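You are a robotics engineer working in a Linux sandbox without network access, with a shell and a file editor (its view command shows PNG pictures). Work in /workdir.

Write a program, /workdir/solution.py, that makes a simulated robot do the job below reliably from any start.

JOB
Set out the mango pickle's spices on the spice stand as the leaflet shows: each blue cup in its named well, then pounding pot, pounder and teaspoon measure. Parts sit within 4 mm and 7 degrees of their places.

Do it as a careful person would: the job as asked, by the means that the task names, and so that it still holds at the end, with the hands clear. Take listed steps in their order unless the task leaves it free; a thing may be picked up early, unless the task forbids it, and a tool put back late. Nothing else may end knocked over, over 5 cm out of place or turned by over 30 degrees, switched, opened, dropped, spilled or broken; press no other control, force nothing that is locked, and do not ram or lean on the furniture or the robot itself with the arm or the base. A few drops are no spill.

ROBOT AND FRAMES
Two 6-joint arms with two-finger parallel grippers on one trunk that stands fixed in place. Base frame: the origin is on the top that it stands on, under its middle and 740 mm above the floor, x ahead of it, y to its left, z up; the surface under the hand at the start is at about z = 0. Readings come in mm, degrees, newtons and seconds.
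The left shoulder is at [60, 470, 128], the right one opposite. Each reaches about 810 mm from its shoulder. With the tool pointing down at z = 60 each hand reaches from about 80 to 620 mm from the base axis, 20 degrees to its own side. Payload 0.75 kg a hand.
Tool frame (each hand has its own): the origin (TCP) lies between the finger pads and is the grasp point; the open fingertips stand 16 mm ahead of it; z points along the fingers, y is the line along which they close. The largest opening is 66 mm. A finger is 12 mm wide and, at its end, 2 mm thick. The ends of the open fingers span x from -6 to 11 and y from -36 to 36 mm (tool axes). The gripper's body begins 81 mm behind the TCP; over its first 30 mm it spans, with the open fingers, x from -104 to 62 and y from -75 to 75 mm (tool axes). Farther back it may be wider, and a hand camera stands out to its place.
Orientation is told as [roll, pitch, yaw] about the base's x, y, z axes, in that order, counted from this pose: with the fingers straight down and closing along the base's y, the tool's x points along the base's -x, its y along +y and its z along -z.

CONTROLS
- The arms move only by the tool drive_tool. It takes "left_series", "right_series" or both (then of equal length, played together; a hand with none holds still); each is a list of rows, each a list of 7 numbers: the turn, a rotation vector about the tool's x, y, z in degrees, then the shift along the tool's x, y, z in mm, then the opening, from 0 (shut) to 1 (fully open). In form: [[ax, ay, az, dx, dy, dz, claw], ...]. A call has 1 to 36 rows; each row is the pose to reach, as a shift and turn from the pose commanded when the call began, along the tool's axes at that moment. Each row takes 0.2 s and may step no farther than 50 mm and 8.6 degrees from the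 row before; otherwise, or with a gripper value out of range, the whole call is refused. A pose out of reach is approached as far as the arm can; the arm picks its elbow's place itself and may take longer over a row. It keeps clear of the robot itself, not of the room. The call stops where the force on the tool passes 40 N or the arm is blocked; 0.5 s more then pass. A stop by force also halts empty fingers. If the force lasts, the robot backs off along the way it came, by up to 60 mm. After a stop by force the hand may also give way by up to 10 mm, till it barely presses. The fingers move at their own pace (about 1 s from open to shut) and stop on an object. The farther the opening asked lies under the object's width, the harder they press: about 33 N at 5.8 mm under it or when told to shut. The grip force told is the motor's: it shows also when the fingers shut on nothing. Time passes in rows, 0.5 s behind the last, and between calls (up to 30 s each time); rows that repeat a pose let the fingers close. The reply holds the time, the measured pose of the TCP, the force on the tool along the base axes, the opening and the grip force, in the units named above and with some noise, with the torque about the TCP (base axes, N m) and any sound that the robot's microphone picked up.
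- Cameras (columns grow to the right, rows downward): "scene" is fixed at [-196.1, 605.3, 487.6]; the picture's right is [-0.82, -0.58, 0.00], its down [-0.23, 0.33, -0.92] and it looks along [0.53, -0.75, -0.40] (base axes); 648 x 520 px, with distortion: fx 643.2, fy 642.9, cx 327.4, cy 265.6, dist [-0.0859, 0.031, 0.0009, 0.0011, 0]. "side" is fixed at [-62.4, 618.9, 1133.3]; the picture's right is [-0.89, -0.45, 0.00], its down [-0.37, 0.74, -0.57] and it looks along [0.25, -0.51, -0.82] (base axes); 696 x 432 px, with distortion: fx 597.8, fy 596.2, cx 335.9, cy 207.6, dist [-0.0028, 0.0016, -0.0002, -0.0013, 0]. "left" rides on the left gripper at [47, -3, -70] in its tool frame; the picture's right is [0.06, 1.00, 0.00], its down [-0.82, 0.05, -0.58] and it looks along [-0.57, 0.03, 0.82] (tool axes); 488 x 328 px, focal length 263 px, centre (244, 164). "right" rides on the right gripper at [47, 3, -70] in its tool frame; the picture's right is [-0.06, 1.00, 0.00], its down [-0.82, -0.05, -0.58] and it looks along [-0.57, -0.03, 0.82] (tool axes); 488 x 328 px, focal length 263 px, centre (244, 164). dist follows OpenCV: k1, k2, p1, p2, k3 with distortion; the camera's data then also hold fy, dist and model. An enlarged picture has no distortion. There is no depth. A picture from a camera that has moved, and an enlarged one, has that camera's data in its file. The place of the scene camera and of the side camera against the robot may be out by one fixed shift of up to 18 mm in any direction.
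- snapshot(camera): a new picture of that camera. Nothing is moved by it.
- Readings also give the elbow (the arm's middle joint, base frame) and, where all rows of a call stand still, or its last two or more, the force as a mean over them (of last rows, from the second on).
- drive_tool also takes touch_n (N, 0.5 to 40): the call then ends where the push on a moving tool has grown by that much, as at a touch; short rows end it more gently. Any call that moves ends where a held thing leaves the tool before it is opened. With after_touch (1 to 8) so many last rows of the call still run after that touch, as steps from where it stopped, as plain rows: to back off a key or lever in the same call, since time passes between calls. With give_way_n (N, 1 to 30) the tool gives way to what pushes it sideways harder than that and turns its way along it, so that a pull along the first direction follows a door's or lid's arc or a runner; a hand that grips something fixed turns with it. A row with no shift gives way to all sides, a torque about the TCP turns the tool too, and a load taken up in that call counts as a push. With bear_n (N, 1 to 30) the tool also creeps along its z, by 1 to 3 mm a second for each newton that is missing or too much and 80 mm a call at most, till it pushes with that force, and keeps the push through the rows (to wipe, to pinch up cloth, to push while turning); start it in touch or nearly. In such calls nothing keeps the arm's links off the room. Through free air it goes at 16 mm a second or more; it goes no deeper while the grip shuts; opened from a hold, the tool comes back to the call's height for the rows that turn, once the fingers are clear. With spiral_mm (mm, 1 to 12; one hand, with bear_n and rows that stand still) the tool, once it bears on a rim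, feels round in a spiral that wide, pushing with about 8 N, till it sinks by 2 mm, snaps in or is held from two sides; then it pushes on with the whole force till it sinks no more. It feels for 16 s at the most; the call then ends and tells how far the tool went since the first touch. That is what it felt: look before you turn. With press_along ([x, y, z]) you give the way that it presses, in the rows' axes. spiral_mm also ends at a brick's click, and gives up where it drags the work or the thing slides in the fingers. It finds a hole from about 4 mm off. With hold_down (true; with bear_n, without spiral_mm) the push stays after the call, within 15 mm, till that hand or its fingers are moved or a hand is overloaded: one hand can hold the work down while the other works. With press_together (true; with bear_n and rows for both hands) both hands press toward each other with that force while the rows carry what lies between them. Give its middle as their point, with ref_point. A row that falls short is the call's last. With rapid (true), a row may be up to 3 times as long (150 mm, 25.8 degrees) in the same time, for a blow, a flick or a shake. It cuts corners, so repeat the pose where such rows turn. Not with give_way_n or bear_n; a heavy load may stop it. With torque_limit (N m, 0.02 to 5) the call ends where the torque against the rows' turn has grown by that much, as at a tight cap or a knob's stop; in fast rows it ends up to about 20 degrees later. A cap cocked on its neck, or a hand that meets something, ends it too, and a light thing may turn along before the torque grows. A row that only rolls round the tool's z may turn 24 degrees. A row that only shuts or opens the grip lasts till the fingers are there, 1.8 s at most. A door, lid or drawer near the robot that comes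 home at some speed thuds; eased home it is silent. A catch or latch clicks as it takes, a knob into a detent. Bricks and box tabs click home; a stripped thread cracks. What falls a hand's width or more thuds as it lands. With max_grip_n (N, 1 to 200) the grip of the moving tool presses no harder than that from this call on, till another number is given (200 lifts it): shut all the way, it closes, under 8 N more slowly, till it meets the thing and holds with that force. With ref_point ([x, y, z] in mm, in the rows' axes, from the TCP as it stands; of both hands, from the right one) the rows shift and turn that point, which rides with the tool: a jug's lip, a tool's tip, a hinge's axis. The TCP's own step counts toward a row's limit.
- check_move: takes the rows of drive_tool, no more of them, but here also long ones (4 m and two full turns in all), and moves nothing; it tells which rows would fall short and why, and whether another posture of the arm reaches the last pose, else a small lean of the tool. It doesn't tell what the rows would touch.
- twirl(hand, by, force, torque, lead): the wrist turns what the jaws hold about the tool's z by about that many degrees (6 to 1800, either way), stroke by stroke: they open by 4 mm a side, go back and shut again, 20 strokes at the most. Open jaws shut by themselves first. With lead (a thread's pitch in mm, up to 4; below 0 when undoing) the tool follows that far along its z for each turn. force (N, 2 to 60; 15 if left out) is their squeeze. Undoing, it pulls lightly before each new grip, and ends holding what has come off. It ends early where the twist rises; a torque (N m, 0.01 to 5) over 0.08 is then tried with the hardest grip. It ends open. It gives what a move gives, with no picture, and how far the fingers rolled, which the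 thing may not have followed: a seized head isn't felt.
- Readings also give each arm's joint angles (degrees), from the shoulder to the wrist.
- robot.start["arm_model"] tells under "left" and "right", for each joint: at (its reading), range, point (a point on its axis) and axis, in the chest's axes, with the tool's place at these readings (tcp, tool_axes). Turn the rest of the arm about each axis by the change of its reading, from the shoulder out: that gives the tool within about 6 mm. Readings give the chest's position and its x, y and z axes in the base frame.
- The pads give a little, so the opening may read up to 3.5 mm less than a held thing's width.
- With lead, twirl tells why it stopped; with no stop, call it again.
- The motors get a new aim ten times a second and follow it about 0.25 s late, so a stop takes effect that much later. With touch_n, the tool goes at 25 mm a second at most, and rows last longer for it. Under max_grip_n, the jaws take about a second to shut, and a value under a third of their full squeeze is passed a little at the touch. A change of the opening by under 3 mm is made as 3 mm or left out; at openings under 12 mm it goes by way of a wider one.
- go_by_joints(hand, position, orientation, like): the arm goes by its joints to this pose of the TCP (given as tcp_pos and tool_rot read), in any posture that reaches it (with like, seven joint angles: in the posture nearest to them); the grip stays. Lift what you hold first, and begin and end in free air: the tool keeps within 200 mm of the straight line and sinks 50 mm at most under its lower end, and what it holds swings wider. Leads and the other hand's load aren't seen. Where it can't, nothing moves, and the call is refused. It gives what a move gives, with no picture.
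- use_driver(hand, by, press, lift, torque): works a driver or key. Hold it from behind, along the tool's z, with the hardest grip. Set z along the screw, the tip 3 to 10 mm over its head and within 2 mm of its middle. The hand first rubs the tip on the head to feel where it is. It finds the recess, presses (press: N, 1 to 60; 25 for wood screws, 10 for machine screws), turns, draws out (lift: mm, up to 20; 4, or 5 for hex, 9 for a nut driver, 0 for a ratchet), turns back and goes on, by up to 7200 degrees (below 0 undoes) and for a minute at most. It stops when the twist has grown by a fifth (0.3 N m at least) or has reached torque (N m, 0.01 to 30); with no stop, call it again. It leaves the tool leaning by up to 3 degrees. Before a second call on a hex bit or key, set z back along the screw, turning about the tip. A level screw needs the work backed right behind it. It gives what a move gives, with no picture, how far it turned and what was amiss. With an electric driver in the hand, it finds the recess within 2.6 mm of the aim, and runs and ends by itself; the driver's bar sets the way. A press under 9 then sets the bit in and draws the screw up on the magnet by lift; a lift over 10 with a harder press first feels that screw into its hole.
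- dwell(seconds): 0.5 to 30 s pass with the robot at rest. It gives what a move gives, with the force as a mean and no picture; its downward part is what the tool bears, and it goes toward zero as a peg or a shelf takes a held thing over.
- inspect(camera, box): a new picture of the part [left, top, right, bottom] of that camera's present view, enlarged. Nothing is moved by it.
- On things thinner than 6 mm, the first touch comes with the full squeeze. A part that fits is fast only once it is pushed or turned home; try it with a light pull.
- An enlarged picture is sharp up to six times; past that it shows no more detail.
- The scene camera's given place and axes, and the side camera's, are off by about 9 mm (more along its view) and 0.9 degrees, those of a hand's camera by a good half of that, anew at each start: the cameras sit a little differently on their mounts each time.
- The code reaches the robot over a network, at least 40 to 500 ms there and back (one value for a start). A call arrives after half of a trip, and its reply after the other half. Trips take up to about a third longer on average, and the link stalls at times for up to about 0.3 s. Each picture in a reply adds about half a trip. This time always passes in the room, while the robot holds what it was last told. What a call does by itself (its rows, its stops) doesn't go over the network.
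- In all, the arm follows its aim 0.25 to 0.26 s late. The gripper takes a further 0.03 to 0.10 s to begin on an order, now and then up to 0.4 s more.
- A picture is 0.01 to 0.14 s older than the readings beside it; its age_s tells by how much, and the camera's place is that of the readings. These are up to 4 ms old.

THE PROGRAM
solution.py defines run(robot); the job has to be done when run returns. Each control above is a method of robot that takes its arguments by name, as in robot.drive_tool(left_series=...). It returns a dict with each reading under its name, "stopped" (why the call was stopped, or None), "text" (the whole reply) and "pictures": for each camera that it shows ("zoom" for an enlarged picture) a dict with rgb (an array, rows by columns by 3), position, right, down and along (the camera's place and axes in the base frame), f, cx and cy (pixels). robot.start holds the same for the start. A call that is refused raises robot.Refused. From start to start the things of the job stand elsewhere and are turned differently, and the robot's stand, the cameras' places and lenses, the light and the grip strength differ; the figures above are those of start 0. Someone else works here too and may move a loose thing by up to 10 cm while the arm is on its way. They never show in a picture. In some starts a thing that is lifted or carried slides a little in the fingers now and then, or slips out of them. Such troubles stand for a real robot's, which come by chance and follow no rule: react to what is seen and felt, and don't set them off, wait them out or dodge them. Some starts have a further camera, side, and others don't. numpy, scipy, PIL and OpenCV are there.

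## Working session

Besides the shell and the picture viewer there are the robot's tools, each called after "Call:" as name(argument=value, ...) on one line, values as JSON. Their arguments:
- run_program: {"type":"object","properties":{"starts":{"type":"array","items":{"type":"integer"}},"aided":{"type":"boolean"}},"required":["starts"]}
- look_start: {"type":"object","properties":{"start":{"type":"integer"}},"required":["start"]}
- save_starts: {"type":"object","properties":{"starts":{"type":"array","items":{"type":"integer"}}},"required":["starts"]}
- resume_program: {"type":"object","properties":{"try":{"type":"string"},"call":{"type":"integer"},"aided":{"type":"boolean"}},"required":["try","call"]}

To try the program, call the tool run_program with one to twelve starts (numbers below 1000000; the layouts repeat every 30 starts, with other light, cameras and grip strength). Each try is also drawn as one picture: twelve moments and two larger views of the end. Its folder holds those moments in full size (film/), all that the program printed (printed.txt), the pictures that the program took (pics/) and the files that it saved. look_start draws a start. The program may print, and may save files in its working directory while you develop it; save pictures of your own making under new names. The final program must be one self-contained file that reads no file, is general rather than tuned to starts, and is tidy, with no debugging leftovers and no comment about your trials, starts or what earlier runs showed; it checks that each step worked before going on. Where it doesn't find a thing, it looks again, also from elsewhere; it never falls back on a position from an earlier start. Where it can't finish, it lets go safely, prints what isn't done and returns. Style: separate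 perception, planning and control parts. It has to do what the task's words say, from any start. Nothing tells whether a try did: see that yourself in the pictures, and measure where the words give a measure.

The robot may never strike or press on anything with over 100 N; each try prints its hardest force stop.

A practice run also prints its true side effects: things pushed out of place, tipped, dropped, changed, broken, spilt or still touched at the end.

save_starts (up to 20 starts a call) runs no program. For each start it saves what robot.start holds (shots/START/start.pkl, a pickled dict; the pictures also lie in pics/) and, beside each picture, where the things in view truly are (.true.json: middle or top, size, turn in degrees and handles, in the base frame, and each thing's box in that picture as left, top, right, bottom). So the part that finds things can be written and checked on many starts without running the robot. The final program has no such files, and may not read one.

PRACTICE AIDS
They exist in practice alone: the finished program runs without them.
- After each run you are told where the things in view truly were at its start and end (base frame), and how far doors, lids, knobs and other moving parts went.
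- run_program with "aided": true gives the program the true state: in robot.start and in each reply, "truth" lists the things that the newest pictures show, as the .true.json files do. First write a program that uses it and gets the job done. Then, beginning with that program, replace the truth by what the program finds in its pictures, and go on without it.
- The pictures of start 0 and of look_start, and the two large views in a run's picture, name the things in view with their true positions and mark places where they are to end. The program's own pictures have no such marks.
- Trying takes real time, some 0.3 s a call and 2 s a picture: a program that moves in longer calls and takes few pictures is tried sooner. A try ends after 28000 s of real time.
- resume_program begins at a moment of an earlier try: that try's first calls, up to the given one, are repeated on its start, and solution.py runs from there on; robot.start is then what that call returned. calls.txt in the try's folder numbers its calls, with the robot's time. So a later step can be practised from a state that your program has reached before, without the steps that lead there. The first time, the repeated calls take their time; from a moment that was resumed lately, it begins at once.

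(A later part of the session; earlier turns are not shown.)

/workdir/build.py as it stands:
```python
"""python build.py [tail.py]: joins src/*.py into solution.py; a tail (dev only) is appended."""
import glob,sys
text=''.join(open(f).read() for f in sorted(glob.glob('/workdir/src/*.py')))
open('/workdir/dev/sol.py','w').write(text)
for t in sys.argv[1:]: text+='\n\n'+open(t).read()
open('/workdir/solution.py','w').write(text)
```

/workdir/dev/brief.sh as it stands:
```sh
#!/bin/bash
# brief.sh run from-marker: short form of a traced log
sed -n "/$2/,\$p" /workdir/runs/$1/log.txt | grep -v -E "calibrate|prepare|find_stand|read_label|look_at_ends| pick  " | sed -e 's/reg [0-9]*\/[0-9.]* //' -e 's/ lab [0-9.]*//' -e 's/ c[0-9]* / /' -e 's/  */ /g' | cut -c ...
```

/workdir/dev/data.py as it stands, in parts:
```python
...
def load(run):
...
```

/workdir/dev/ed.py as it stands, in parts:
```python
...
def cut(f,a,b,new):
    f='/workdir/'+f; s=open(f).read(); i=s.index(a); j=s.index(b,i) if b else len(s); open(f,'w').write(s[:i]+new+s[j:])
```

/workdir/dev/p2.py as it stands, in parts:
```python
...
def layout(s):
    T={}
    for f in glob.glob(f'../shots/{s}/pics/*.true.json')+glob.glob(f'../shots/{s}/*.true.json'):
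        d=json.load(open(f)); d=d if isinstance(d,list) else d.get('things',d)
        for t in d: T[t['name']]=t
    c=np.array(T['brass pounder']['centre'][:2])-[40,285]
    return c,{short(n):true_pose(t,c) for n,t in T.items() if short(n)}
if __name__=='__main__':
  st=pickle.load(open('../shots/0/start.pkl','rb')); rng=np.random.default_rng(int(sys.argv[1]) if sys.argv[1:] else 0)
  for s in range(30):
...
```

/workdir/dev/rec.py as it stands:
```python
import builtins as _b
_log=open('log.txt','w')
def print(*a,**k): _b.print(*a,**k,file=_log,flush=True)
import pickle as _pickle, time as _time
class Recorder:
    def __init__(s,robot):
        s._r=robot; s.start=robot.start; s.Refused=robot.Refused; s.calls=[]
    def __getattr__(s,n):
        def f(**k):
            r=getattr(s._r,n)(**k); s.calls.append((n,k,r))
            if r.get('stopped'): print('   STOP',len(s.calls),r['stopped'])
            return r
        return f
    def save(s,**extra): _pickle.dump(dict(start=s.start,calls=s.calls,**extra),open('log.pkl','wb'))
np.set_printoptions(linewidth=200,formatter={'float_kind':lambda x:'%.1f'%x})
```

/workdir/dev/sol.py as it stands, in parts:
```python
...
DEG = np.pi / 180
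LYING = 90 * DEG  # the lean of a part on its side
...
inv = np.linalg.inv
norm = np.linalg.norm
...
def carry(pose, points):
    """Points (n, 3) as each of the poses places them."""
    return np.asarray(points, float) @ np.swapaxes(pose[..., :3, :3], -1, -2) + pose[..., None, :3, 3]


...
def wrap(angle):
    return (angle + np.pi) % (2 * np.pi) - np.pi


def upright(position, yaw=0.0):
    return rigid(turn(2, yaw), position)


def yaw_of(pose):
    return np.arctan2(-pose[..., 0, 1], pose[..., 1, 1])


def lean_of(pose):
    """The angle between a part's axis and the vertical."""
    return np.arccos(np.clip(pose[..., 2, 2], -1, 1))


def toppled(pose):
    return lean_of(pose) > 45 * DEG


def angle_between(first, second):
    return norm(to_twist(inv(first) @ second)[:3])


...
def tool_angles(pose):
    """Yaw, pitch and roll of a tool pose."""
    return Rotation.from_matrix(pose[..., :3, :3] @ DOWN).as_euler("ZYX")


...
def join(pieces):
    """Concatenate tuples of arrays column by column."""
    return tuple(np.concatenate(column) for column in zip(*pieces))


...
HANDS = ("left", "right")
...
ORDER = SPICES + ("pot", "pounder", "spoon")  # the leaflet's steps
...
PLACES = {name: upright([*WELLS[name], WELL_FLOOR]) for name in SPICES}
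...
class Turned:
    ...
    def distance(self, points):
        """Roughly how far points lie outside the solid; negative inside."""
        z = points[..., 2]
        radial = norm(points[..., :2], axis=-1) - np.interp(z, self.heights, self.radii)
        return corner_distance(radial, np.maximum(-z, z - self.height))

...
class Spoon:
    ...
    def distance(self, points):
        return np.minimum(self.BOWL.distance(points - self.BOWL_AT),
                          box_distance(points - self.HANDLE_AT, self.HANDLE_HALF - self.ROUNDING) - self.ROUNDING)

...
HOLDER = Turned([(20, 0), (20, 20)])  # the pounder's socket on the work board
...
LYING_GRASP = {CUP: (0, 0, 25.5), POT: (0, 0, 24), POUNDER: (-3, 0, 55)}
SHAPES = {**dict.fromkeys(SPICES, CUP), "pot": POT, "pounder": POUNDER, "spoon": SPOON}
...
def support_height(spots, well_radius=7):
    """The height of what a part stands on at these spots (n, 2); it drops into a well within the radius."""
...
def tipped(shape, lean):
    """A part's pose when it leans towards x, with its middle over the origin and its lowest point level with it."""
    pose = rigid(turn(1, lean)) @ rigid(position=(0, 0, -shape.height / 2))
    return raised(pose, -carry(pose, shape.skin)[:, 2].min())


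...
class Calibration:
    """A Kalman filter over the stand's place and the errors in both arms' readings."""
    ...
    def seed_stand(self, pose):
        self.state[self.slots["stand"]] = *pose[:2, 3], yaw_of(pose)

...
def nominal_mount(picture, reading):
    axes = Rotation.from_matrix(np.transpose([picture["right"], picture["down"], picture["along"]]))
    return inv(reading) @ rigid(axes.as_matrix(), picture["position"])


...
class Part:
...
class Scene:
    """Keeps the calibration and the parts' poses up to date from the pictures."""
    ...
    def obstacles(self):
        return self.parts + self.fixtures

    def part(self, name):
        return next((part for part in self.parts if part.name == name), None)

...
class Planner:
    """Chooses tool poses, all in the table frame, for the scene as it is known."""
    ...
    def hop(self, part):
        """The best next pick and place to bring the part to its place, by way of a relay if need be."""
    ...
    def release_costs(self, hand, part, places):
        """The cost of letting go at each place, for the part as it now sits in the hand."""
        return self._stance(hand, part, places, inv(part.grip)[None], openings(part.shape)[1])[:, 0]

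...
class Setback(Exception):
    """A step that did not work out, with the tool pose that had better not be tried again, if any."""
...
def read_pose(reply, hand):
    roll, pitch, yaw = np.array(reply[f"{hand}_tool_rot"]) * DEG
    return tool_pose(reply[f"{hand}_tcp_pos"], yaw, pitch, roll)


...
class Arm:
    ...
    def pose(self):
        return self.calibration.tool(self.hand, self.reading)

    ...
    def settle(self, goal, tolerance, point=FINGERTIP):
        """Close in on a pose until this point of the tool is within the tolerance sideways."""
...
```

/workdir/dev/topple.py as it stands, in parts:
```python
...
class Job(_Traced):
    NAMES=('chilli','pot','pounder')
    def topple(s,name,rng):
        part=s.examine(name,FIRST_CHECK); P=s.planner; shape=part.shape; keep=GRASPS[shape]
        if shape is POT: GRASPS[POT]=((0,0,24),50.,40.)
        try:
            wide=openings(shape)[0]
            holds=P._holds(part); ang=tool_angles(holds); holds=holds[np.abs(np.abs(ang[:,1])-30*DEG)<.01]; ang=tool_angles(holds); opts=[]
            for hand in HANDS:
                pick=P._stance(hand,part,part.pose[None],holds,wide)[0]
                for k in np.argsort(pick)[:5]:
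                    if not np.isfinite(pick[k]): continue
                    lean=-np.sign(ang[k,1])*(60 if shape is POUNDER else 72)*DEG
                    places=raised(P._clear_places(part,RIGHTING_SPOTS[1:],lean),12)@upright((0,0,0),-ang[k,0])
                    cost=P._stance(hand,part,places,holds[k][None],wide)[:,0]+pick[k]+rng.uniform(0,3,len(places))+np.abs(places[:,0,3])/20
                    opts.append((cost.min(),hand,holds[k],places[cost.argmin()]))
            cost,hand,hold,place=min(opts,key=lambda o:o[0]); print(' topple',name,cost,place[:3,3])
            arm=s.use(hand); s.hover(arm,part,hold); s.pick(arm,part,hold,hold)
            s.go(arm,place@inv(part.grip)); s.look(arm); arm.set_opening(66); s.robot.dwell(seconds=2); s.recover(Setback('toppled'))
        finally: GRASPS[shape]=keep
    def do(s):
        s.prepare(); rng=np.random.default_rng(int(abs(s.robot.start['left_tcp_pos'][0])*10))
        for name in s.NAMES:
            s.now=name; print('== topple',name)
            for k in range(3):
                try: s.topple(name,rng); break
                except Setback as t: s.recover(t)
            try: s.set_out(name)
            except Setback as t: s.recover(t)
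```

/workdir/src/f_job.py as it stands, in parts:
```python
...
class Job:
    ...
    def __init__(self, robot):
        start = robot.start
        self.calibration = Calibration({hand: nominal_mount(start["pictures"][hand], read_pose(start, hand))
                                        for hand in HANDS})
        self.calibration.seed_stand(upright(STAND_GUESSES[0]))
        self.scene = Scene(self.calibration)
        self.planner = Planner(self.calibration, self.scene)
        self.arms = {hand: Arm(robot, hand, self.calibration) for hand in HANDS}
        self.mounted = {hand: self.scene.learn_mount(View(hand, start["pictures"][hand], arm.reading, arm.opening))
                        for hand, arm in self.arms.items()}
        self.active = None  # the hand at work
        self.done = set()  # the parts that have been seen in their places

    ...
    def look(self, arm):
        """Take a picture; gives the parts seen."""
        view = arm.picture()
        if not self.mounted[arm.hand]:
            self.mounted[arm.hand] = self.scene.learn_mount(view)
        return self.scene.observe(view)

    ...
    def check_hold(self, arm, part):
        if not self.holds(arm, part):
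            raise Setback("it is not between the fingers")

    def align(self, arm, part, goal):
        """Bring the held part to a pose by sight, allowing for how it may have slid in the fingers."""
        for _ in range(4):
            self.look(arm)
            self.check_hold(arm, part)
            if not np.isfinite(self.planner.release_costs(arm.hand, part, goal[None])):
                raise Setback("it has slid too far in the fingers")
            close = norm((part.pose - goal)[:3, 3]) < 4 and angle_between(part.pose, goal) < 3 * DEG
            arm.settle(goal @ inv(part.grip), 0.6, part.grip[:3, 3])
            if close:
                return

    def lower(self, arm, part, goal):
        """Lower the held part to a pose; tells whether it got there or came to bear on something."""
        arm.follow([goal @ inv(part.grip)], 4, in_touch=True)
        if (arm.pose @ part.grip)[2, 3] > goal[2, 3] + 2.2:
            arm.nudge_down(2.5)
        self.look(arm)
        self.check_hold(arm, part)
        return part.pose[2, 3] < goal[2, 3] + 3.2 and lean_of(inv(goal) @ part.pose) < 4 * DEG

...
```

```bash
cd /workdir/dev && python - <<'EOF'
from ed import *
cut('src/f_job.py','''        for _ in range(4):
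            self.look(arm)''',"    def lower(",'''        made_out = False
        for _ in range(4):
            made_out |= part in self.look(arm)
            self.check_hold(arm, part)
            if not np.isfinite(self.planner.release_costs(arm.hand, part, goal[None])):
                raise Setback("it has slid too far in the fingers")
            close = norm((part.pose - goal)[:3, 3]) < 4 and angle_between(part.pose, goal) < 3 * DEG
            arm.settle(goal @ inv(part.grip), 0.6, part.grip[:3, 3])
            if close and made_out:
                return
        if not made_out:
            raise Setback("it is not made out in the fingers", arm.pose)

''')
EOF
cd .. && python build.py dev/rec.py dev/trace.py dev/topple.py && cd dev && cat > p3.py <<'EOF'
"""plans for toppled parts at random places"""
from p2 import *
st=pickle.load(open('../shots/0/start.pkl','rb')); rng=np.random.default_rng(1); name=sys.argv[1]; ok=0;N=0
for s in range(30):
    c,P=layout(s)
    cal=Calibration({h:nominal_mount(st['pictures'][h],read_pose(st,h)) for h in HANDS}); cal.seed_stand(upright((*c,0)))
    sc=Scene(cal); pl=Planner(cal,sc); k=ORDER.index(name)
    sc.parts=[Part(SHAPES[n],PLACES[n] if ORDER.index(n)<k else p,n) for n,p in P.items()]; sc.fixtures=[Part(HOLDER,P['pounder'])]
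    p=sc.part(name)
    if p is None: continue
    while True:
        spot=rng.uniform((-110,-320),(110,320)); pose=upright((*spot,support_height(spot,0)),rng.uniform(0,6.3))@tipped(p.shape,LYING); sk=carry(pose,p.shape.skin)
        if np.ptp(support_height(sk[:,:2],0))==0 and all(o.shape.distance(carry(inv(o.pose),sk)).min()>0 for o in sc.obstacles() if o is not p): break
    p.pose=pose; out=[]; fin=False; t=time.time()
    for j in range(5):
        h=pl.hop(p)
        if not np.isfinite(h.cost): out.append('NONE'); break
        a=tool_angles(p.pose@h.grasp)/DEG; b=tool_angles(h.place@h.hold)/DEG
        fin=norm(h.place[:3,3]-PLACES[name][:3,3])<1 and (name in('pot','pounder') or abs(wrap(yaw_of(h.place)-yaw_of(PLACES[name])))<.01)
        out.append(f'{h.hand[0]}{h.cost:.0f}/{a[1]:.0f}>{b[1]:.0f}@{h.place[0,3]:.0f},{h.place[1,3]:.0f},L{lean_of(h.place)/DEG:.0f}')
        p.pose=h.place if toppled(h.place) else upright((*h.place[:2,3],support_height(h.place[:2,3])),yaw_of(h.place))
        if fin: break
    ok+=fin; N+=1
    if not fin or sys.argv[2:]: print(s,c,spot.round(),round(yaw_of(pose)/DEG),'%.0fs'%(time.time()-t),' '.join(out))
print(name,ok,N)
EOF
(python p3.py pounder v > /tmp/a.txt &  python p3.py hing > /tmp/b.txt; wait); python p3.py pot >> /tmp/b.txt; cat /tmp/a.txt /tmp/b.txt
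```

```text
0 [330. -67.] [  3. 288.] 52 3s NONE
1 [330. -67.] [ -10. -234.] 146 3s r19/-35>55@-78,78,L0
2 [280. -17.] [ -49. -217.] -10 3s r19/30>-60@-78,78,L0
3 [180. -17.] [   4. -246.] -135 5s r31/0>0@-27,-190,L90 r24/-50>40@-78,78,L0
4 [180. -17.] [2. 7.] -88 2s NONE
5 [180. -17.] [-77. 205.] -113 5s l25/0>0@-27,192,L90 l17/-45>45@-78,78,L0
6 [330. -67.] [  63. -197.] -70 3s r19/25>-65@-78,78,L0
7 [180. -17.] [ -68. -268.] -51 5s r34/0>0@-28,-187,L90 r23/-50>40@-78,78,L0
8 [230. -17.] [ 72. 247.] -122 3s l23/-40>50@-78,78,L0
9 [330. -67.] [  73. -280.] -62 3s NONE
10 [180. -17.] [  42. -206.] 143 5s r31/0>0@-27,-192,L90 r23/-50>40@-78,78,L0
11 [180. -17.] [50. 98.] 156 3s NONE
12 [180. -17.] [  44. -238.] 136 3s r29/-50>40@-78,78,L0
13 [180. -17.] [ -86. -190.] 102 5s r31/0>0@-27,-193,L90 r23/-50>40@-78,78,L0
14 [330. -67.] [104. 176.] -74 5s l30/0>0@-50,339,L90 l16/35>-55@-78,78,L0
15 [180. -17.] [  -3. -184.] 48 5s r31/0>0@-28,-188,L90 r23/-50>40@-78,78,L0
16 [180. -17.] [-69. -69.] 84 3s NONE
17 [330. -67.] [ 23. 196.] -132 6s l23/0>0@-44,334,L90 l16/35>-55@-78,78,L0
18 [180. -17.] [-30. 167.] 10 3s l35/-30>60@-78,78,L0
19 [180. -17.] [-25. 187.] -142 5s l25/0>0@-27,194,L90 l17/-45>45@-78,78,L0
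20 [180. -17.] [  16. -219.] -16 5s r31/0>0@-27,-192,L90 r23/-50>40@-78,78,L0
21 [180. -17.] [-100. -208.] 69 6s r30/0>0@-27,-196,L90 r23/-50>40@-78,78,L0
22 [180. -17.] [ -47. -257.] -93 5s r31/0>0@-27,-188,L90 r23/-50>40@-78,78,L0
23 [180. -17.] [ 68. 184.] -30 5s l26/0>0@-27,195,L90 l17/-45>45@-78,78,L0
24 [280. -67.] [  56. -278.] 60 5s r27/0>0@-30,-213,L90 r17/40>-50@-78,78,L0
25 [180. -17.] [-49.  32.] -159 3s NONE
26 [180. -17.] [ -96. -287.] 76 5s r43/25>25@-27,-189,L90 r25/-50>40@-78,78,L0
27 [330. -67.] [ -30. -283.] -129 3s r20/-35>55@-78,78,L0
28 [330. -67.] [  54. -239.] -69 3s r26/30>-60@-78,78,L0
29 [180. -17.] [ -67. -164.] 178 3s NONE
pounder 23 30
1 [330. -67.] [-37. 185.] 109 3s NONE
5 [180. -17.] [   4. -246.] -135 2s NONE
12 [180. -17.] [  44. -238.] 136 2s NONE
15 [180. -17.] [42.  0.] 28 3s NONE
16 [180. -17.] [  -3. -184.] 48 3s NONE
25 [180. -17.] [-30. 167.] 10 4s NONE
hing 24 30
5 [180. -17.] [2. 7.] -88 5s NONE
10 [180. -17.] [ 72. 247.] -122 5s NONE
23 [180. -17.] [-30. 167.] 10 5s NONE
pot 27 30
```

```bash
cd /workdir && sed -i "s/NAMES=('chilli','pot','pounder')/NAMES=('salt','pot','pounder')/" dev/topple.py && python build.py dev/rec.py dev/trace.py dev/topple.py
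```

```text
(no output)
```

Call:
run_program(starts=[573,528,519,576], aided=true)

```text
start 573: the program ran to its end; ended at 773 s after 385 calls; force stops 0; side effects: none; picture: runs/032_start573/film.png
truly, at the start (base frame, mm): turmeric cup middle [77.0, -272.0, 26.0], turned 176.0 degrees; chilli cup middle [185.0, -309.0, 26.0], turned -101.0 degrees; hing cup middle [253.0, 182.0, 26.0], turned -21.0 degrees; mustard cup middle [294.0, 285.0, 26.0], turned 133.0 degrees; salt cup middle [145.0, 275.0, 26.0], turned -110.0 degrees; brass pounding pot middle [200.0, -222.0, 33.0], turned -90.0 degrees; brass pounder middle [220.0, 268.0, 61.0], turned -90.0 degrees; teaspoon measure middle [276.0, -262.0, 16.0], turned -90.0 degrees; spice stand leaflet middle [459.0, -77.0, 133.0], turned -88.0 degrees
truly, at the end (base frame, mm): turmeric cup middle [77.0, -272.0, 26.0], turned 176.0 degrees; chilli cup middle [185.0, -309.0, 26.0], turned -101.0 degrees; hing cup middle [257.0, 180.0, 26.0], turned -19.0 degrees; mustard cup middle [294.0, 285.0, 26.0], turned 133.0 degrees; salt cup middle [158.0, -112.0, 48.0], turned -91.0 degrees; brass pounding pot middle [148.0, -18.0, 55.0], turned -19.0 degrees; brass pounder middle [239.0, 226.0, 19.0], turned 153.0 degrees; teaspoon measure middle [276.0, -262.0, 16.0], turned -90.0 degrees; spice stand leaflet middle [459.0, -77.0, 133.0], turned -88.0 degrees
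pictures 122 calls 385

start 528: the program ran to its end; ended at 676 s after 333 calls; force stops 0; side effects: none; picture: runs/032_start528/film.png
truly, at the start (base frame, mm): turmeric cup middle [63.0, -308.0, 26.0], turned 160.0 degrees; chilli cup middle [208.0, -299.0, 26.0], turned -49.0 degrees; hing cup middle [88.0, 264.0, 26.0], turned 31.0 degrees; mustard cup middle [192.0, 183.0, 26.0], turned -83.0 degrees; salt cup middle [108.0, 183.0, 26.0], turned -74.0 degrees; brass pounding pot middle [74.0, -210.0, 33.0], turned 67.0 degrees; brass pounder middle [220.0, 268.0, 61.0], turned -90.0 degrees; teaspoon measure middle [276.0, -262.0, 16.0], turned -90.0 degrees
truly, at the end (base frame, mm): turmeric cup middle [63.0, -308.0, 26.0], turned 160.0 degrees; chilli cup middle [208.0, -299.0, 26.0], turned -49.0 degrees; hing cup middle [88.0, 264.0, 26.0], turned 31.0 degrees; mustard cup middle [192.0, 183.0, 26.0], turned -83.0 degrees; salt cup middle [157.0, -112.0, 48.0], turned -89.0 degrees; brass pounding pot middle [148.0, -18.0, 55.0], turned -113.0 degrees; brass pounder middle [102.0, 60.0, 71.0], turned -143.0 degrees; teaspoon measure middle [276.0, -262.0, 16.0], turned -90.0 degrees
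pictures 98 calls 333

start 519: the program ran to its end; ended at 797 s after 382 calls; force stops 0; side effects: none; picture: runs/032_start519/film.png
truly, at the start (base frame, mm): turmeric cup middle [306.0, -272.0, 26.0], turned 110.0 degrees; chilli cup middle [236.0, -362.0, 26.0], turned 20.0 degrees; hing cup middle [444.0, 231.0, 26.0], turned -18.0 degrees; mustard cup middle [327.0, 136.0, 26.0], turned 156.0 degrees; salt cup middle [231.0, 142.0, 26.0], turned -128.0 degrees; brass pounding pot middle [349.0, -364.0, 33.0], turned -78.0 degrees; brass pounder middle [370.0, 218.0, 61.0], turned -90.0 degrees; teaspoon measure middle [426.0, -311.0, 16.0], turned -90.0 degrees; spice stand middle [330.0, -67.0, 29.0], turned -90.0 degrees; spice work board middle [330.0, -67.0, 14.0], turned -90.0 degrees; spice stand leaflet middle [587.0, -113.0, 133.0], turned -89.0 degrees
truly, at the end (base frame, mm): turmeric cup middle [306.0, -272.0, 26.0], turned 110.0 degrees; chilli cup middle [236.0, -362.0, 26.0], turned 20.0 degrees; hing cup middle [444.0, 231.0, 26.0], turned -18.0 degrees; mustard cup middle [327.0, 136.0, 26.0], turned 156.0 degrees; salt cup middle [308.0, -162.0, 48.0], turned -89.0 degrees; brass pounding pot middle [299.0, -67.0, 55.0], turned 124.0 degrees; brass pounder middle [293.0, 164.0, 19.0], turned 138.0 degrees; teaspoon measure middle [426.0, -311.0, 16.0], turned -90.0 degrees; steel tray middle [210.0, 705.0, 11.0], turned -90.0 degrees; spice stand middle [330.0, -67.0, 29.0], turned -90.0 degrees; spice stand leaflet middle [587.0, -113.0, 133.0], turned -89.0 degrees; spice work board middle [330.0, -67.0, 14.0], turned -90.0 degrees
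pictures 113 calls 382

start 576: the program ran to its end; ended at 802 s after 364 calls; force stops 0; side effects: none; picture: runs/032_start576/film.png
truly, at the start (base frame, mm): turmeric cup middle [219.0, -279.0, 26.0], turned -36.0 degrees; chilli cup middle [282.0, -372.0, 26.0], turned -12.0 degrees; hing cup middle [263.0, 235.0, 26.0], turned 133.0 degrees; mustard cup middle [375.0, 148.0, 26.0], turned 77.0 degrees; salt cup middle [258.0, 133.0, 26.0], turned -74.0 degrees; brass pounding pot middle [353.0, -295.0, 33.0], turned 88.0 degrees; brass pounder middle [370.0, 218.0, 61.0], turned -90.0 degrees; teaspoon measure middle [425.0, -354.0, 16.0], turned 81.0 degrees; spice stand middle [330.0, -67.0, 29.0], turned -90.0 degrees; spice work board middle [330.0, -67.0, 14.0], turned -90.0 degrees; spice stand leaflet middle [575.0, -154.0, 133.0], turned -89.0 degrees
truly, at the end (base frame, mm): turmeric cup middle [219.0, -279.0, 26.0], turned -36.0 degrees; chilli cup middle [282.0, -372.0, 26.0], turned -12.0 degrees; hing cup middle [263.0, 235.0, 26.0], turned 133.0 degrees; mustard cup middle [375.0, 149.0, 26.0], turned 76.0 degrees; salt cup middle [308.0, -162.0, 48.0], turned -89.0 degrees; brass pounding pot middle [299.0, -68.0, 55.0], turned -86.0 degrees; brass pounder middle [253.0, 11.0, 71.0], turned -4.0 degrees; teaspoon measure middle [425.0, -354.0, 16.0], turned 81.0 degrees; steel tray middle [210.0, 705.0, 11.0], turned -90.0 degrees; spice stand leaflet middle [575.0, -154.0, 133.0], turned -89.0 degrees; spice stand middle [330.0, -67.0, 29.0], turned -90.0 degrees; spice work board middle [330.0, -67.0, 14.0], turned -90.0 degrees
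pictures 105 calls 364
```

```bash
cd /workdir && for r in 573 528 519 576; do echo "### $r"; grep -E "^==|^Setback|^ put|^ pick" runs/032_start$r/log.txt | uniq -c | cut -c5-80 | tr '\n' ';' | sed 's/  */ /g'; echo; done; dev/brief.sh 032_start573 "== pounder" 14;  dev/brief.sh 032_start519 "== pounder" 8
```

```text
### 573
 1 == topple salt; 1 pick left salt tool [-160.5 30.0 0.0]; 1 Setback: toppled.; 1 == salt; 1 pick left salt tool [-13.6 -30.3 0.0]; 1 put [-70.0 34.6 48.0] tool [-13.6 40.0 0.0]; 1 pick right salt tool [-27.0 0.0 0.0]; 1 put [-22.0 -95.5 30.0] tool [180.0 0.0 0.0]; 1 == topple pot; 1 pick right pot tool [-80.0 30.0 0.0]; 1 Setback: toppled.; 1 == pot; 1 pick right pot tool [-8.8 -29.2 0.0]; 1 put [-67.6 34.6 48.9] tool [-9.1 40.0 0.0]; 1 pick left pot tool [-29.0 0.0 0.0]; 1 put [-32.0 0.0 30.0] tool [-29.0 0.0 0.0]; 1 == topple pounder; 1 pick left pounder tool [30.0 -30.0 0.0]; 1 Setback: it is not seen between the fingers.; 1 pick left pounder tool [-150.0 30.0 0.0]; 1 Setback: toppled.; 1 == pounder; 10 Setback: no hand can take it to its place.; 1 Setback: the pounder could not be brought to its place.;
### 528
 1 == topple salt; 1 pick left salt tool [26.5 -30.0 0.0]; 1 Setback: toppled.; 1 == salt; 1 pick left salt tool [-3.3 -29.1 0.0]; 1 Setback: it is not seen between the fingers.; 1 pick left salt tool [176.9 24.5 -0.0]; 1 put [-69.9 35.6 48.0] tool [176.7 -45.0 0.0]; 1 pick right salt tool [-27.5 0.0 0.0]; 1 put [-22.0 -95.5 30.0] tool [150.0 0.0 0.0]; 1 == topple pot; 1 pick right pot tool [180.0 30.0 0.0]; 1 Setback: toppled.; 1 == pot; 1 pick right pot tool [-0.8 -34.4 0.0]; 1 put [-67.5 35.8 48.9] tool [-1.7 35.0 0.0]; 1 pick left pot tool [-31.7 0.0 0.0]; 1 put [-32.0 0.0 30.0] tool [-31.7 0.0 0.0]; 1 == topple pounder; 1 pick left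 pounder tool [-90.0 -30.0 0.0]; 1 Setback: toppled.; 1 == pounder; 1 Setback: it is no longer where it was.; 1 pick left pounder tool [-119.6 1.6 0.0]; 1 put [-30.3 213.3 19.0] tool [-159.7 0.0 0.0]; 1 pick left pounder tool [-159.9 35.4 0.0]; 1 put [-78.0 78.0 18.0] tool [-169.9 -55.0 0.0];
### 519
 1 == topple salt; 1 pick left salt tool [160.5 30.0 0.0]; 1 Setback: toppled.; 1 == salt; 1 pick left salt tool [-162.4 34.3 -0.0]; 1 put [-71.1 39.7 48.0] tool [-142.8 -35.0 -0.0]; 1 pick right salt tool [33.5 0.0 0.0]; 1 put [-22.0 -95.5 30.0] tool [180.0 0.0 0.0]; 1 == topple pot; 1 pick right pot tool [-70.0 30.0 0.0]; 1 Setback: toppled.; 1 == pot; 1 pick right pot tool [132.5 -34.5 0.0]; 1 put [-82.8 41.2 48.9] tool [142.5 35.0 0.0]; 1 pick right pot tool [-67.2 0.0 0.0]; 1 put [-32.0 0.0 30.0] tool [-67.2 0.0 0.0]; 1 == topple pounder; 1 pick left pounder tool [110.0 30.0 0.0]; 1 Setback: toppled.; 1 == pounder; 10 Setback: no hand can take it to its place.; 1 Setback: the pounder could not be brought to its place.;
### 576
 1 == topple salt; 1 pick left salt tool [175.5 30.0 0.0]; 1 Setback: toppled.; 1 == salt; 1 pick left salt tool [-142.8 34.4 0.0]; 1 put [-71.2 39.7 48.0] tool [-142.2 -35.0 0.0]; 1 pick right salt tool [46.0 0.0 0.0]; 1 put [-22.0 -95.5 30.0] tool [180.0 0.0 0.0]; 1 pick right salt tool [-175.5 0.0 0.0]; 1 put [-22.0 -95.5 30.0] tool [180.0 0.0 0.0]; 1 == topple pot; 1 Setback: it has moved.; 1 pick right pot tool [-30.0 30.0 -0.0]; 1 Setback: toppled.; 1 == pot; 1 pick right pot tool [139.5 -34.8 -0.0]; 1 put [-83.3 40.4 48.9] tool [149.2 35.0 -0.0]; 1 pick right pot tool [49.3 0.0 0.0]; 1 put [-32.0 0.0 30.0] tool [49.3 0.0 0.0]; 1 == topple pounder; 1 pick left pounder tool [100.0 30.0 0.0]; 1 Setback: toppled.; 1 == pounder; 1 Setback: it is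 no longer where it was.; 1 pick left pounder tool [66.0 13.6 5.3]; 1 put [-78.0 78.0 18.0] tool [24.5 -40.0 -0.0];
== pounder
 76 l locate n7 w65.8 
 77 l search n7 w65.8 
 78 l search n8 w65.8 S [35.7 197.7 20.3] yaw 62.7 lean 90.1 | err [1.1 1.8 1.2] z 4.0 yaw -117 tilt 91
Setback: no hand can take it to its place.
 82 l locate n8 w65.8 S [36.6 195.0 18.0] yaw 62.6 lean 90.5 | err [1.9 -0.9 -1.5] z 4.0 yaw -117 tilt 91
Setback: no hand can take it to its place.
 86 l locate n8 w65.8 S [36.0 196.1 19.4] yaw 62.7 lean 90.7 | err [1.3 0.2 -0.3] z 4.0 yaw -117 tilt 91
Setback: no hand can take it to its place.
 90 l locate n8 w65.8 S [36.2 195.2 17.9] yaw 62.8 lean 90.4 | err [1.5 -0.6 -1.5] z 4.0 yaw -117 tilt 91
Setback: no hand can take it to its place.
 94 l locate n8 w65.8 S [36.1 195.0 17.3] yaw 62.6 lean 90.8 | err [1.5 -1.0 -2.4] z 4.0 yaw -117 tilt 91
Setback: no hand can take it to its place.
 98 l locate n8 w65.8 S [35.8 195.5 17.9] yaw 62.4 lean 90.8 | err [1.3 -0.5 -1.8] z 4.0 yaw -117 tilt 91
== pounder
 69 l locate n8 w65.7 S [-2.8 273.0 19.5] yaw -128.8 lean 90.3 | err [1.0 0.7 0.2] z 3.0 yaw -132 tilt 91
Setback: no hand can take it to its place.
 73 l locate n8 w65.7 S [-3.2 272.5 20.1] yaw -128.8 lean 90.8 | err [0.5 0.2 0.4] z 3.0 yaw -132 tilt 91
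Setback: no hand can take it to its place.
 77 l locate n8 w65.7 S [-3.4 272.3 19.8] yaw -128.7 lean 90.6 | err [0.4 -0.0 0.3] z 3.0 yaw -132 tilt 91
Setback: no hand can take it to its place.
 81 l locate n8 w65.7 S [-3.5 272.3 20.0] yaw -128.8 lean 90.7 | err [0.3 0.0 0.4] z 3.0 yaw -132 tilt 91
```

```bash
cd /workdir && rm -rf src_v6 && cp -r src src_v6 && python build.py dev/rec.py dev/trace.py && awk 'length>120{print FILENAME": "FNR}' src/*.py; cat summary.py | head -30
```

```text
import json,pickle
for s in range(30):
    allt={}
    for c in ['scene','side','left','right']:
        try: d=json.load(open(f'shots/{s}/pics/000_{c}.true.json'))
        except: continue
        for t in d['things']: allt[t['name']]=t
    p=pickle.load(open(f'shots/{s}/start.pkl','rb'))
    print(s, len(p['pictures']), p['pictures']['scene']['position'],p['pictures']['scene']['f'], p['pictures'].get('side',{}).get('position'),p['pictures'].get('side',{}).get('f'))
    print('   ', '; '.join(f"{t['name'].split()[-2][:4]}{t['name'].split()[-1][:3]} {t['centre'][0]:.0f},{t['centre'][1]:.0f} y{t['yaw']:.0f}" for t in allt.values() if s>=20 or 'spice' in t['name']), {n:t['size'] for n,t in allt.items() if 'leaf' in n})
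```

Call:
run_program(starts=[432,573,556,528,560,519,576,537,508,535,518,529])

```text
start 432: the program ran to its end; ended at 583 s after 341 calls; force stops 0; side effects: none; picture: runs/033_start432/film.png
truly, at the start (base frame, mm): turmeric cup middle [93.0, -280.0, 26.0], turned -136.0 degrees; chilli cup middle [76.0, -197.0, 26.0], turned 22.0 degrees; hing cup middle [103.0, 244.0, 26.0], turned -77.0 degrees; mustard cup middle [222.0, 183.0, 26.0], turned 45.0 degrees; salt cup middle [124.0, 173.0, 26.0], turned 95.0 degrees; brass pounding pot middle [187.0, -303.0, 33.0], turned 126.0 degrees; brass pounder middle [220.0, 268.0, 61.0], turned -90.0 degrees; teaspoon measure middle [276.0, -262.0, 16.0], turned -90.0 degrees; spice stand leaflet middle [435.0, 90.0, 133.0], turned -89.0 degrees; spice stand middle [180.0, -17.0, 29.0], turned -90.0 degrees
truly, at the end (base frame, mm): turmeric cup middle [158.0, 79.0, 48.0], turned -91.0 degrees; chilli cup middle [219.0, 47.0, 48.0], turned -91.0 degrees; hing cup middle [243.0, -16.0, 48.0], turned -91.0 degrees; mustard cup middle [220.0, -81.0, 48.0], turned -92.0 degrees; salt cup middle [158.0, -113.0, 48.0], turned -91.0 degrees; brass pounding pot middle [148.0, -16.0, 55.0], turned 125.0 degrees; brass pounder middle [102.0, 61.0, 71.0], turned -50.0 degrees; teaspoon measure middle [102.0, -84.0, 48.0], turned -90.0 degrees; spice stand leaflet middle [435.0, 90.0, 133.0], turned -89.0 degrees
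pictures 101 calls 341

start 573: the program ran to its end; ended at 620 s after 360 calls; force stops 0; side effects: none; picture: runs/033_start573/film.png
truly, at the start (base frame, mm): turmeric cup middle [77.0, -272.0, 26.0], turned 176.0 degrees; chilli cup middle [185.0, -309.0, 26.0], turned -101.0 degrees; hing cup middle [253.0, 182.0, 26.0], turned -21.0 degrees; mustard cup middle [294.0, 285.0, 26.0], turned 133.0 degrees; salt cup middle [145.0, 275.0, 26.0], turned -110.0 degrees; brass pounding pot middle [200.0, -222.0, 33.0], turned -90.0 degrees; brass pounder middle [220.0, 268.0, 61.0], turned -90.0 degrees; teaspoon measure middle [276.0, -262.0, 16.0], turned -90.0 degrees; spice stand leaflet middle [459.0, -77.0, 133.0], turned -88.0 degrees
truly, at the end (base frame, mm): turmeric cup middle [159.0, 79.0, 48.0], turned -89.0 degrees; chilli cup middle [219.0, 47.0, 48.0], turned -91.0 degrees; hing cup middle [244.0, -17.0, 48.0], turned -92.0 degrees; mustard cup middle [219.0, -81.0, 48.0], turned -90.0 degrees; salt cup middle [158.0, -113.0, 48.0], turned -89.0 degrees; brass pounding pot middle [148.0, -16.0, 55.0], turned -86.0 degrees; brass pounder middle [102.0, 62.0, 71.0], turned -90.0 degrees; teaspoon measure middle [102.0, -83.0, 48.0], turned -90.0 degrees; spice stand leaflet middle [459.0, -77.0, 133.0], turned -88.0 degrees
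pictures 118 calls 360

start 556: the program ran to its end; ended at 910 s after 452 calls; force stops 0; side effects: none; picture: runs/033_start556/film.png
truly, at the start (base frame, mm): turmeric cup middle [67.0, -248.0, 26.0], turned -176.0 degrees; chilli cup middle [144.0, -318.0, 26.0], turned -167.0 degrees; hing cup middle [276.0, 281.0, 26.0], turned 108.0 degrees; mustard cup middle [80.0, 268.0, 26.0], turned -26.0 degrees; salt cup middle [93.0, 162.0, 26.0], turned 103.0 degrees; brass pounding pot middle [208.0, -243.0, 33.0], turned -79.0 degrees; brass pounder middle [220.0, 268.0, 61.0], turned -90.0 degrees; teaspoon measure middle [276.0, -262.0, 16.0], turned -90.0 degrees; spice stand leaflet middle [450.0, -92.0, 133.0], turned -90.0 degrees
truly, at the end (base frame, mm): turmeric cup middle [159.0, 79.0, 48.0], turned -89.0 degrees; chilli cup middle [219.0, 48.0, 48.0], turned -89.0 degrees; hing cup middle [244.0, -17.0, 48.0], turned -89.0 degrees; mustard cup middle [220.0, -81.0, 48.0], turned -92.0 degrees; salt cup middle [158.0, -111.0, 48.0], turned -89.0 degrees; brass pounding pot middle [149.0, -16.0, 55.0], turned -54.0 degrees; brass pounder middle [102.0, 61.0, 71.0], turned -90.0 degrees; teaspoon measure middle [102.0, -83.0, 48.0], turned -90.0 degrees; spice stand leaflet middle [450.0, -92.0, 133.0], turned -90.0 degrees
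pictures 144 calls 452

start 528: the program ran to its end; ended at 526 s after 284 calls; force stops 0; side effects: none; picture: runs/033_start528/film.png
truly, at the start (base frame, mm): turmeric cup middle [63.0, -308.0, 26.0], turned 160.0 degrees; chilli cup middle [208.0, -299.0, 26.0], turned -49.0 degrees; hing cup middle [88.0, 264.0, 26.0], turned 31.0 degrees; mustard cup middle [192.0, 183.0, 26.0], turned -83.0 degrees; salt cup middle [108.0, 183.0, 26.0], turned -74.0 degrees; brass pounding pot middle [74.0, -210.0, 33.0], turned 67.0 degrees; brass pounder middle [220.0, 268.0, 61.0], turned -90.0 degrees; teaspoon measure middle [276.0, -262.0, 16.0], turned -90.0 degrees
truly, at the end (base frame, mm): turmeric cup middle [158.0, 80.0, 48.0], turned -88.0 degrees; chilli cup middle [219.0, 46.0, 48.0], turned -90.0 degrees; hing cup middle [244.0, -17.0, 48.0], turned -93.0 degrees; mustard cup middle [219.0, -80.0, 48.0], turned -92.0 degrees; salt cup middle [158.0, -114.0, 48.0], turned -91.0 degrees; brass pounding pot middle [147.0, -17.0, 55.0], turned 64.0 degrees; brass pounder middle [103.0, 61.0, 71.0], turned -90.0 degrees; teaspoon measure middle [101.0, -84.0, 48.0], turned -90.0 degrees
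pictures 90 calls 284

start 560: the program ran to its end; ended at 542 s after 303 calls; force stops 0; side effects: none; picture: runs/033_start560/film.png
truly, at the start (base frame, mm): turmeric cup middle [66.0, -316.0, 26.0], turned -142.0 degrees; chilli cup middle [154.0, -305.0, 26.0], turned -156.0 degrees; hing cup middle [296.0, 276.0, 26.0], turned -139.0 degrees; mustard cup middle [192.0, 183.0, 26.0], turned -83.0 degrees; salt cup middle [75.0, 164.0, 26.0], turned -153.0 degrees; brass pounding pot middle [200.0, -222.0, 33.0], turned -90.0 degrees; brass pounder middle [220.0, 268.0, 61.0], turned -90.0 degrees; teaspoon measure middle [276.0, -262.0, 16.0], turned -90.0 degrees
truly, at the end (base frame, mm): turmeric cup middle [159.0, 78.0, 48.0], turned -89.0 degrees; chilli cup middle [219.0, 47.0, 48.0], turned -89.0 degrees; hing cup middle [244.0, -17.0, 48.0], turned -91.0 degrees; mustard cup middle [219.0, -81.0, 48.0], turned -92.0 degrees; salt cup middle [158.0, -112.0, 48.0], turned -90.0 degrees; brass pounding pot middle [148.0, -18.0, 55.0], turned -90.0 degrees; brass pounder middle [103.0, 61.0, 71.0], turned -90.0 degrees; teaspoon measure middle [103.0, -83.0, 48.0], turned -90.0 degrees
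pictures 100 calls 303

start 519: the program ran to its end; ended at 706 s after 415 calls; force stops 0; side effects: none; picture: runs/033_start519/film.png
truly, at the start (base frame, mm): turmeric cup middle [306.0, -272.0, 26.0], turned 110.0 degrees; chilli cup middle [236.0, -362.0, 26.0], turned 20.0 degrees; hing cup middle [444.0, 231.0, 26.0], turned -18.0 degrees; mustard cup middle [327.0, 136.0, 26.0], turned 156.0 degrees; salt cup middle [231.0, 142.0, 26.0], turned -128.0 degrees; brass pounding pot middle [349.0, -364.0, 33.0], turned -78.0 degrees; brass pounder middle [370.0, 218.0, 61.0], turned -90.0 degrees; teaspoon measure middle [426.0, -311.0, 16.0], turned -90.0 degrees; spice stand middle [330.0, -67.0, 29.0], turned -90.0 degrees; spice work board middle [330.0, -67.0, 14.0], turned -90.0 degrees; spice stand leaflet middle [587.0, -113.0, 133.0], turned -89.0 degrees
truly, at the end (base frame, mm): turmeric cup middle [309.0, 29.0, 48.0], turned -89.0 degrees; chilli cup middle [369.0, -2.0, 48.0], turned -90.0 degrees; hing cup middle [393.0, -66.0, 48.0], turned -90.0 degrees; mustard cup middle [370.0, -131.0, 48.0], turned -89.0 degrees; salt cup middle [309.0, -162.0, 48.0], turned -91.0 degrees; brass pounding pot middle [298.0, -66.0, 55.0], turned -78.0 degrees; brass pounder middle [253.0, 11.0, 71.0], turned -90.0 degrees; teaspoon measure middle [253.0, -135.0, 48.0], turned -90.0 degrees; steel tray middle [210.0, 705.0, 11.0], turned -90.0 degrees; spice stand middle [330.0, -67.0, 29.0], turned -90.0 degrees; spice stand leaflet middle [587.0, -113.0, 133.0], turned -89.0 degrees; spice work board middle [330.0, -67.0, 14.0], turned -90.0 degrees
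pictures 123 calls 415

start 576: the program ran to its end; ended at 784 s after 395 calls; force stops 0; side effects: none; picture: runs/033_start576/film.png
truly, at the start (base frame, mm): turmeric cup middle [219.0, -279.0, 26.0], turned -36.0 degrees; chilli cup middle [282.0, -372.0, 26.0], turned -12.0 degrees; hing cup middle [263.0, 235.0, 26.0], turned 133.0 degrees; mustard cup middle [375.0, 148.0, 26.0], turned 77.0 degrees; salt cup middle [258.0, 133.0, 26.0], turned -74.0 degrees; brass pounding pot middle [353.0, -295.0, 33.0], turned 88.0 degrees; brass pounder middle [370.0, 218.0, 61.0], turned -90.0 degrees; teaspoon measure middle [425.0, -354.0, 16.0], turned 81.0 degrees; spice stand middle [330.0, -67.0, 29.0], turned -90.0 degrees; spice work board middle [330.0, -67.0, 14.0], turned -90.0 degrees; spice stand leaflet middle [575.0, -154.0, 133.0], turned -89.0 degrees
truly, at the end (base frame, mm): turmeric cup middle [308.0, 29.0, 48.0], turned -90.0 degrees; chilli cup middle [369.0, -2.0, 48.0], turned -90.0 degrees; hing cup middle [394.0, -66.0, 48.0], turned -87.0 degrees; mustard cup middle [369.0, -131.0, 48.0], turned -88.0 degrees; salt cup middle [309.0, -163.0, 48.0], turned -91.0 degrees; brass pounding pot middle [298.0, -67.0, 55.0], turned 88.0 degrees; brass pounder middle [253.0, 11.0, 71.0], turned -90.0 degrees; teaspoon measure middle [252.0, -134.0, 48.0], turned -90.0 degrees; steel tray middle [210.0, 705.0, 11.0], turned -90.0 degrees; spice stand leaflet middle [575.0, -154.0, 133.0], turned -89.0 degrees; spice stand middle [330.0, -67.0, 29.0], turned -90.0 degrees; spice work board middle [330.0, -67.0, 14.0], turned -90.0 degrees
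pictures 119 calls 395

start 537: the program ran to its end; ended at 572 s after 341 calls; force stops 0; side effects: none; picture: runs/033_start537/film.png
truly, at the start (base frame, mm): turmeric cup middle [233.0, -261.0, 26.0], turned -68.0 degrees; chilli cup middle [295.0, -361.0, 26.0], turned 169.0 degrees; hing cup middle [258.0, 218.0, 26.0], turned -92.0 degrees; mustard cup middle [372.0, 150.0, 26.0], turned -97.0 degrees; salt cup middle [294.0, 132.0, 26.0], turned 74.0 degrees; brass pounding pot middle [422.0, -274.0, 33.0], turned 126.0 degrees; brass pounder middle [370.0, 218.0, 61.0], turned -90.0 degrees; teaspoon measure middle [425.0, -361.0, 16.0], turned -4.0 degrees; spice stand middle [330.0, -67.0, 29.0], turned -90.0 degrees; spice work board middle [330.0, -67.0, 14.0], turned -90.0 degrees; spice stand leaflet middle [580.0, -92.0, 133.0], turned -92.0 degrees
truly, at the end (base frame, mm): turmeric cup middle [309.0, 29.0, 48.0], turned -88.0 degrees; chilli cup middle [369.0, -3.0, 48.0], turned -88.0 degrees; hing cup middle [393.0, -66.0, 48.0], turned -91.0 degrees; mustard cup middle [370.0, -132.0, 48.0], turned -87.0 degrees; salt cup middle [308.0, -162.0, 48.0], turned -90.0 degrees; brass pounding pot middle [298.0, -67.0, 55.0], turned 125.0 degrees; brass pounder middle [253.0, 12.0, 71.0], turned -90.0 degrees; teaspoon measure middle [251.0, -134.0, 48.0], turned -90.0 degrees; steel tray middle [210.0, 705.0, 11.0], turned -90.0 degrees; spice stand middle [330.0, -67.0, 29.0], turned -90.0 degrees; spice work board middle [330.0, -67.0, 14.0], turned -90.0 degrees; spice stand leaflet middle [580.0, -92.0, 133.0], turned -92.0 degrees
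pictures 116 calls 341

start 508: the program ran to its end; ended at 720 s after 399 calls; force stops 0; side effects: none; picture: runs/033_start508/film.png
truly, at the start (base frame, mm): turmeric cup middle [233.0, -276.0, 26.0], turned -84.0 degrees; chilli cup middle [240.0, -361.0, 26.0], turned -158.0 degrees; hing cup middle [242.0, 227.0, 26.0], turned 99.0 degrees; mustard cup middle [342.0, 133.0, 26.0], turned -83.0 degrees; salt cup middle [258.0, 133.0, 26.0], turned -74.0 degrees; brass pounding pot middle [350.0, -272.0, 33.0], turned -90.0 degrees; brass pounder middle [370.0, 218.0, 61.0], turned -90.0 degrees; teaspoon measure middle [426.0, -336.0, 16.0], turned -91.0 degrees; spice stand middle [330.0, -67.0, 29.0], turned -90.0 degrees; spice work board middle [330.0, -67.0, 14.0], turned -90.0 degrees; spice stand leaflet middle [601.0, -142.0, 133.0], turned -88.0 degrees
truly, at the end (base frame, mm): turmeric cup middle [307.0, 28.0, 48.0], turned -90.0 degrees; chilli cup middle [368.0, -2.0, 48.0], turned -89.0 degrees; hing cup middle [393.0, -67.0, 48.0], turned -90.0 degrees; mustard cup middle [369.0, -130.0, 48.0], turned -90.0 degrees; salt cup middle [309.0, -162.0, 48.0], turned -91.0 degrees; brass pounding pot middle [299.0, -66.0, 55.0], turned -88.0 degrees; brass pounder middle [252.0, 11.0, 71.0], turned -92.0 degrees; teaspoon measure middle [252.0, -133.0, 48.0], turned -90.0 degrees; steel tray middle [210.0, 705.0, 11.0], turned -90.0 degrees; spice stand leaflet middle [601.0, -142.0, 133.0], turned -88.0 degrees; spice stand middle [330.0, -67.0, 29.0], turned -90.0 degrees; spice work board middle [330.0, -67.0, 14.0], turned -90.0 degrees
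pictures 116 calls 399

start 535: the program ran to its end; ended at 678 s after 357 calls; force stops 0; side effects: none; picture: runs/033_start535/film.png
truly, at the start (base frame, mm): turmeric cup middle [91.0, -230.0, 26.0], turned -45.0 degrees; chilli cup middle [234.0, -300.0, 26.0], turned 27.0 degrees; hing cup middle [108.0, 268.0, 26.0], turned -92.0 degrees; mustard cup middle [291.0, 239.0, 26.0], turned 92.0 degrees; salt cup middle [77.0, 159.0, 26.0], turned -169.0 degrees; brass pounding pot middle [258.0, -217.0, 33.0], turned -21.0 degrees; brass pounder middle [220.0, 268.0, 61.0], turned -90.0 degrees; teaspoon measure middle [74.0, -314.0, 16.0], turned -11.0 degrees
truly, at the end (base frame, mm): turmeric cup middle [157.0, 79.0, 48.0], turned -89.0 degrees; chilli cup middle [219.0, 48.0, 48.0], turned -90.0 degrees; hing cup middle [244.0, -18.0, 48.0], turned -90.0 degrees; mustard cup middle [218.0, -81.0, 48.0], turned -91.0 degrees; salt cup middle [158.0, -112.0, 48.0], turned -89.0 degrees; brass pounding pot middle [148.0, -18.0, 55.0], turned -21.0 degrees; brass pounder middle [103.0, 61.0, 71.0], turned -90.0 degrees; teaspoon measure middle [101.0, -83.0, 48.0], turned -90.0 degrees
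pictures 119 calls 357

start 518: the program ran to its end; ended at 623 s after 367 calls; force stops 0; side effects: none; picture: runs/033_start518/film.png
truly, at the start (base frame, mm): turmeric cup middle [120.0, -204.0, 26.0], turned -33.0 degrees; chilli cup middle [146.0, -314.0, 26.0], turned 5.0 degrees; hing cup middle [338.0, 281.0, 26.0], turned -75.0 degrees; mustard cup middle [287.0, 198.0, 26.0], turned 84.0 degrees; salt cup middle [209.0, 182.0, 26.0], turned -112.0 degrees; brass pounding pot middle [210.0, -233.0, 33.0], turned -9.0 degrees; brass pounder middle [270.0, 268.0, 61.0], turned -90.0 degrees; teaspoon measure middle [292.0, -316.0, 16.0], turned -17.0 degrees; spice stand middle [230.0, -17.0, 29.0], turned -90.0 degrees; spice work board middle [230.0, -17.0, 14.0], turned -90.0 degrees; spice stand leaflet middle [495.0, 38.0, 133.0], turned -89.0 degrees
truly, at the end (base frame, mm): turmeric cup middle [208.0, 80.0, 48.0], turned -89.0 degrees; chilli cup middle [268.0, 48.0, 48.0], turned -90.0 degrees; hing cup middle [293.0, -16.0, 48.0], turned -89.0 degrees; mustard cup middle [270.0, -80.0, 48.0], turned -91.0 degrees; salt cup middle [208.0, -111.0, 48.0], turned -90.0 degrees; brass pounding pot middle [198.0, -17.0, 55.0], turned -9.0 degrees; brass pounder middle [153.0, 61.0, 71.0], turned -89.0 degrees; teaspoon measure middle [152.0, -85.0, 48.0], turned -90.0 degrees
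pictures 111 calls 367

start 529: the program ran to its end; ended at 598 s after 336 calls; force stops 0; side effects: none; picture: runs/033_start529/film.png
truly, at the start (base frame, mm): turmeric cup middle [69.0, -311.0, 26.0], turned 58.0 degrees; chilli cup middle [185.0, -309.0, 26.0], turned -101.0 degrees; hing cup middle [108.0, 268.0, 26.0], turned -92.0 degrees; mustard cup middle [236.0, 208.0, 26.0], turned 88.0 degrees; salt cup middle [108.0, 183.0, 26.0], turned -74.0 degrees; brass pounding pot middle [160.0, -217.0, 33.0], turned 36.0 degrees; brass pounder middle [220.0, 268.0, 61.0], turned -90.0 degrees; teaspoon measure middle [276.0, -262.0, 16.0], turned -90.0 degrees; spice stand leaflet middle [440.0, 86.0, 133.0], turned -94.0 degrees
truly, at the end (base frame, mm): turmeric cup middle [158.0, 79.0, 48.0], turned -89.0 degrees; chilli cup middle [220.0, 47.0, 48.0], turned -92.0 degrees; hing cup middle [244.0, -17.0, 48.0], turned -92.0 degrees; mustard cup middle [219.0, -80.0, 48.0], turned -91.0 degrees; salt cup middle [158.0, -113.0, 48.0], turned -92.0 degrees; brass pounding pot middle [148.0, -18.0, 55.0], turned 37.0 degrees; brass pounder middle [102.0, 62.0, 71.0], turned -90.0 degrees; teaspoon measure middle [102.0, -84.0, 48.0], turned -90.0 degrees; spice stand leaflet middle [440.0, 86.0, 133.0], turned -94.0 degrees
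pictures 108 calls 336
```

```bash
cd /workdir; for d in runs/033_*; do echo -n "${d#runs/033_start}: "; awk '/^==/{n=$2} /^Setback/{sub(/Setback: /,""); sub(/the (left|right) arm stopped.*held thing left.*/,"SLIP"); printf "%s:%s | ", n, $0} /^ put/{p++} /lean (8|9)[0-9]\./{l++} /^(All|Not)/{printf "puts %d lying %d %s\n", p, l, $0}' $d/log.txt; done
```

```text
432: salt:it has slid too far in the fingers. | pounder:it is not seen between the fingers. | puts 10 lying 0 All parts are in place.
508: puts 11 lying 0 All parts are in place.
518: puts 10 lying 0 All parts are in place.
519: turmeric:it is no longer where it was. | pounder:it is not seen between the fingers. | puts 11 lying 0 All parts are in place.
528: hing:it has moved. | puts 8 lying 0 All parts are in place.
529: salt:SLIP | spoon:SLIP | puts 10 lying 0 All parts are in place.
535: puts 10 lying 0 All parts are in place.
537: spoon:it has moved. | puts 11 lying 0 All parts are in place.
556: turmeric:SLIP | turmeric:the right hand fell short. | pot:SLIP | puts 14 lying 18 All parts are in place.
560: puts 9 lying 0 All parts are in place.
573: hing:it has moved. | puts 10 lying 0 All parts are in place.
576: puts 11 lying 0 All parts are in place.
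```

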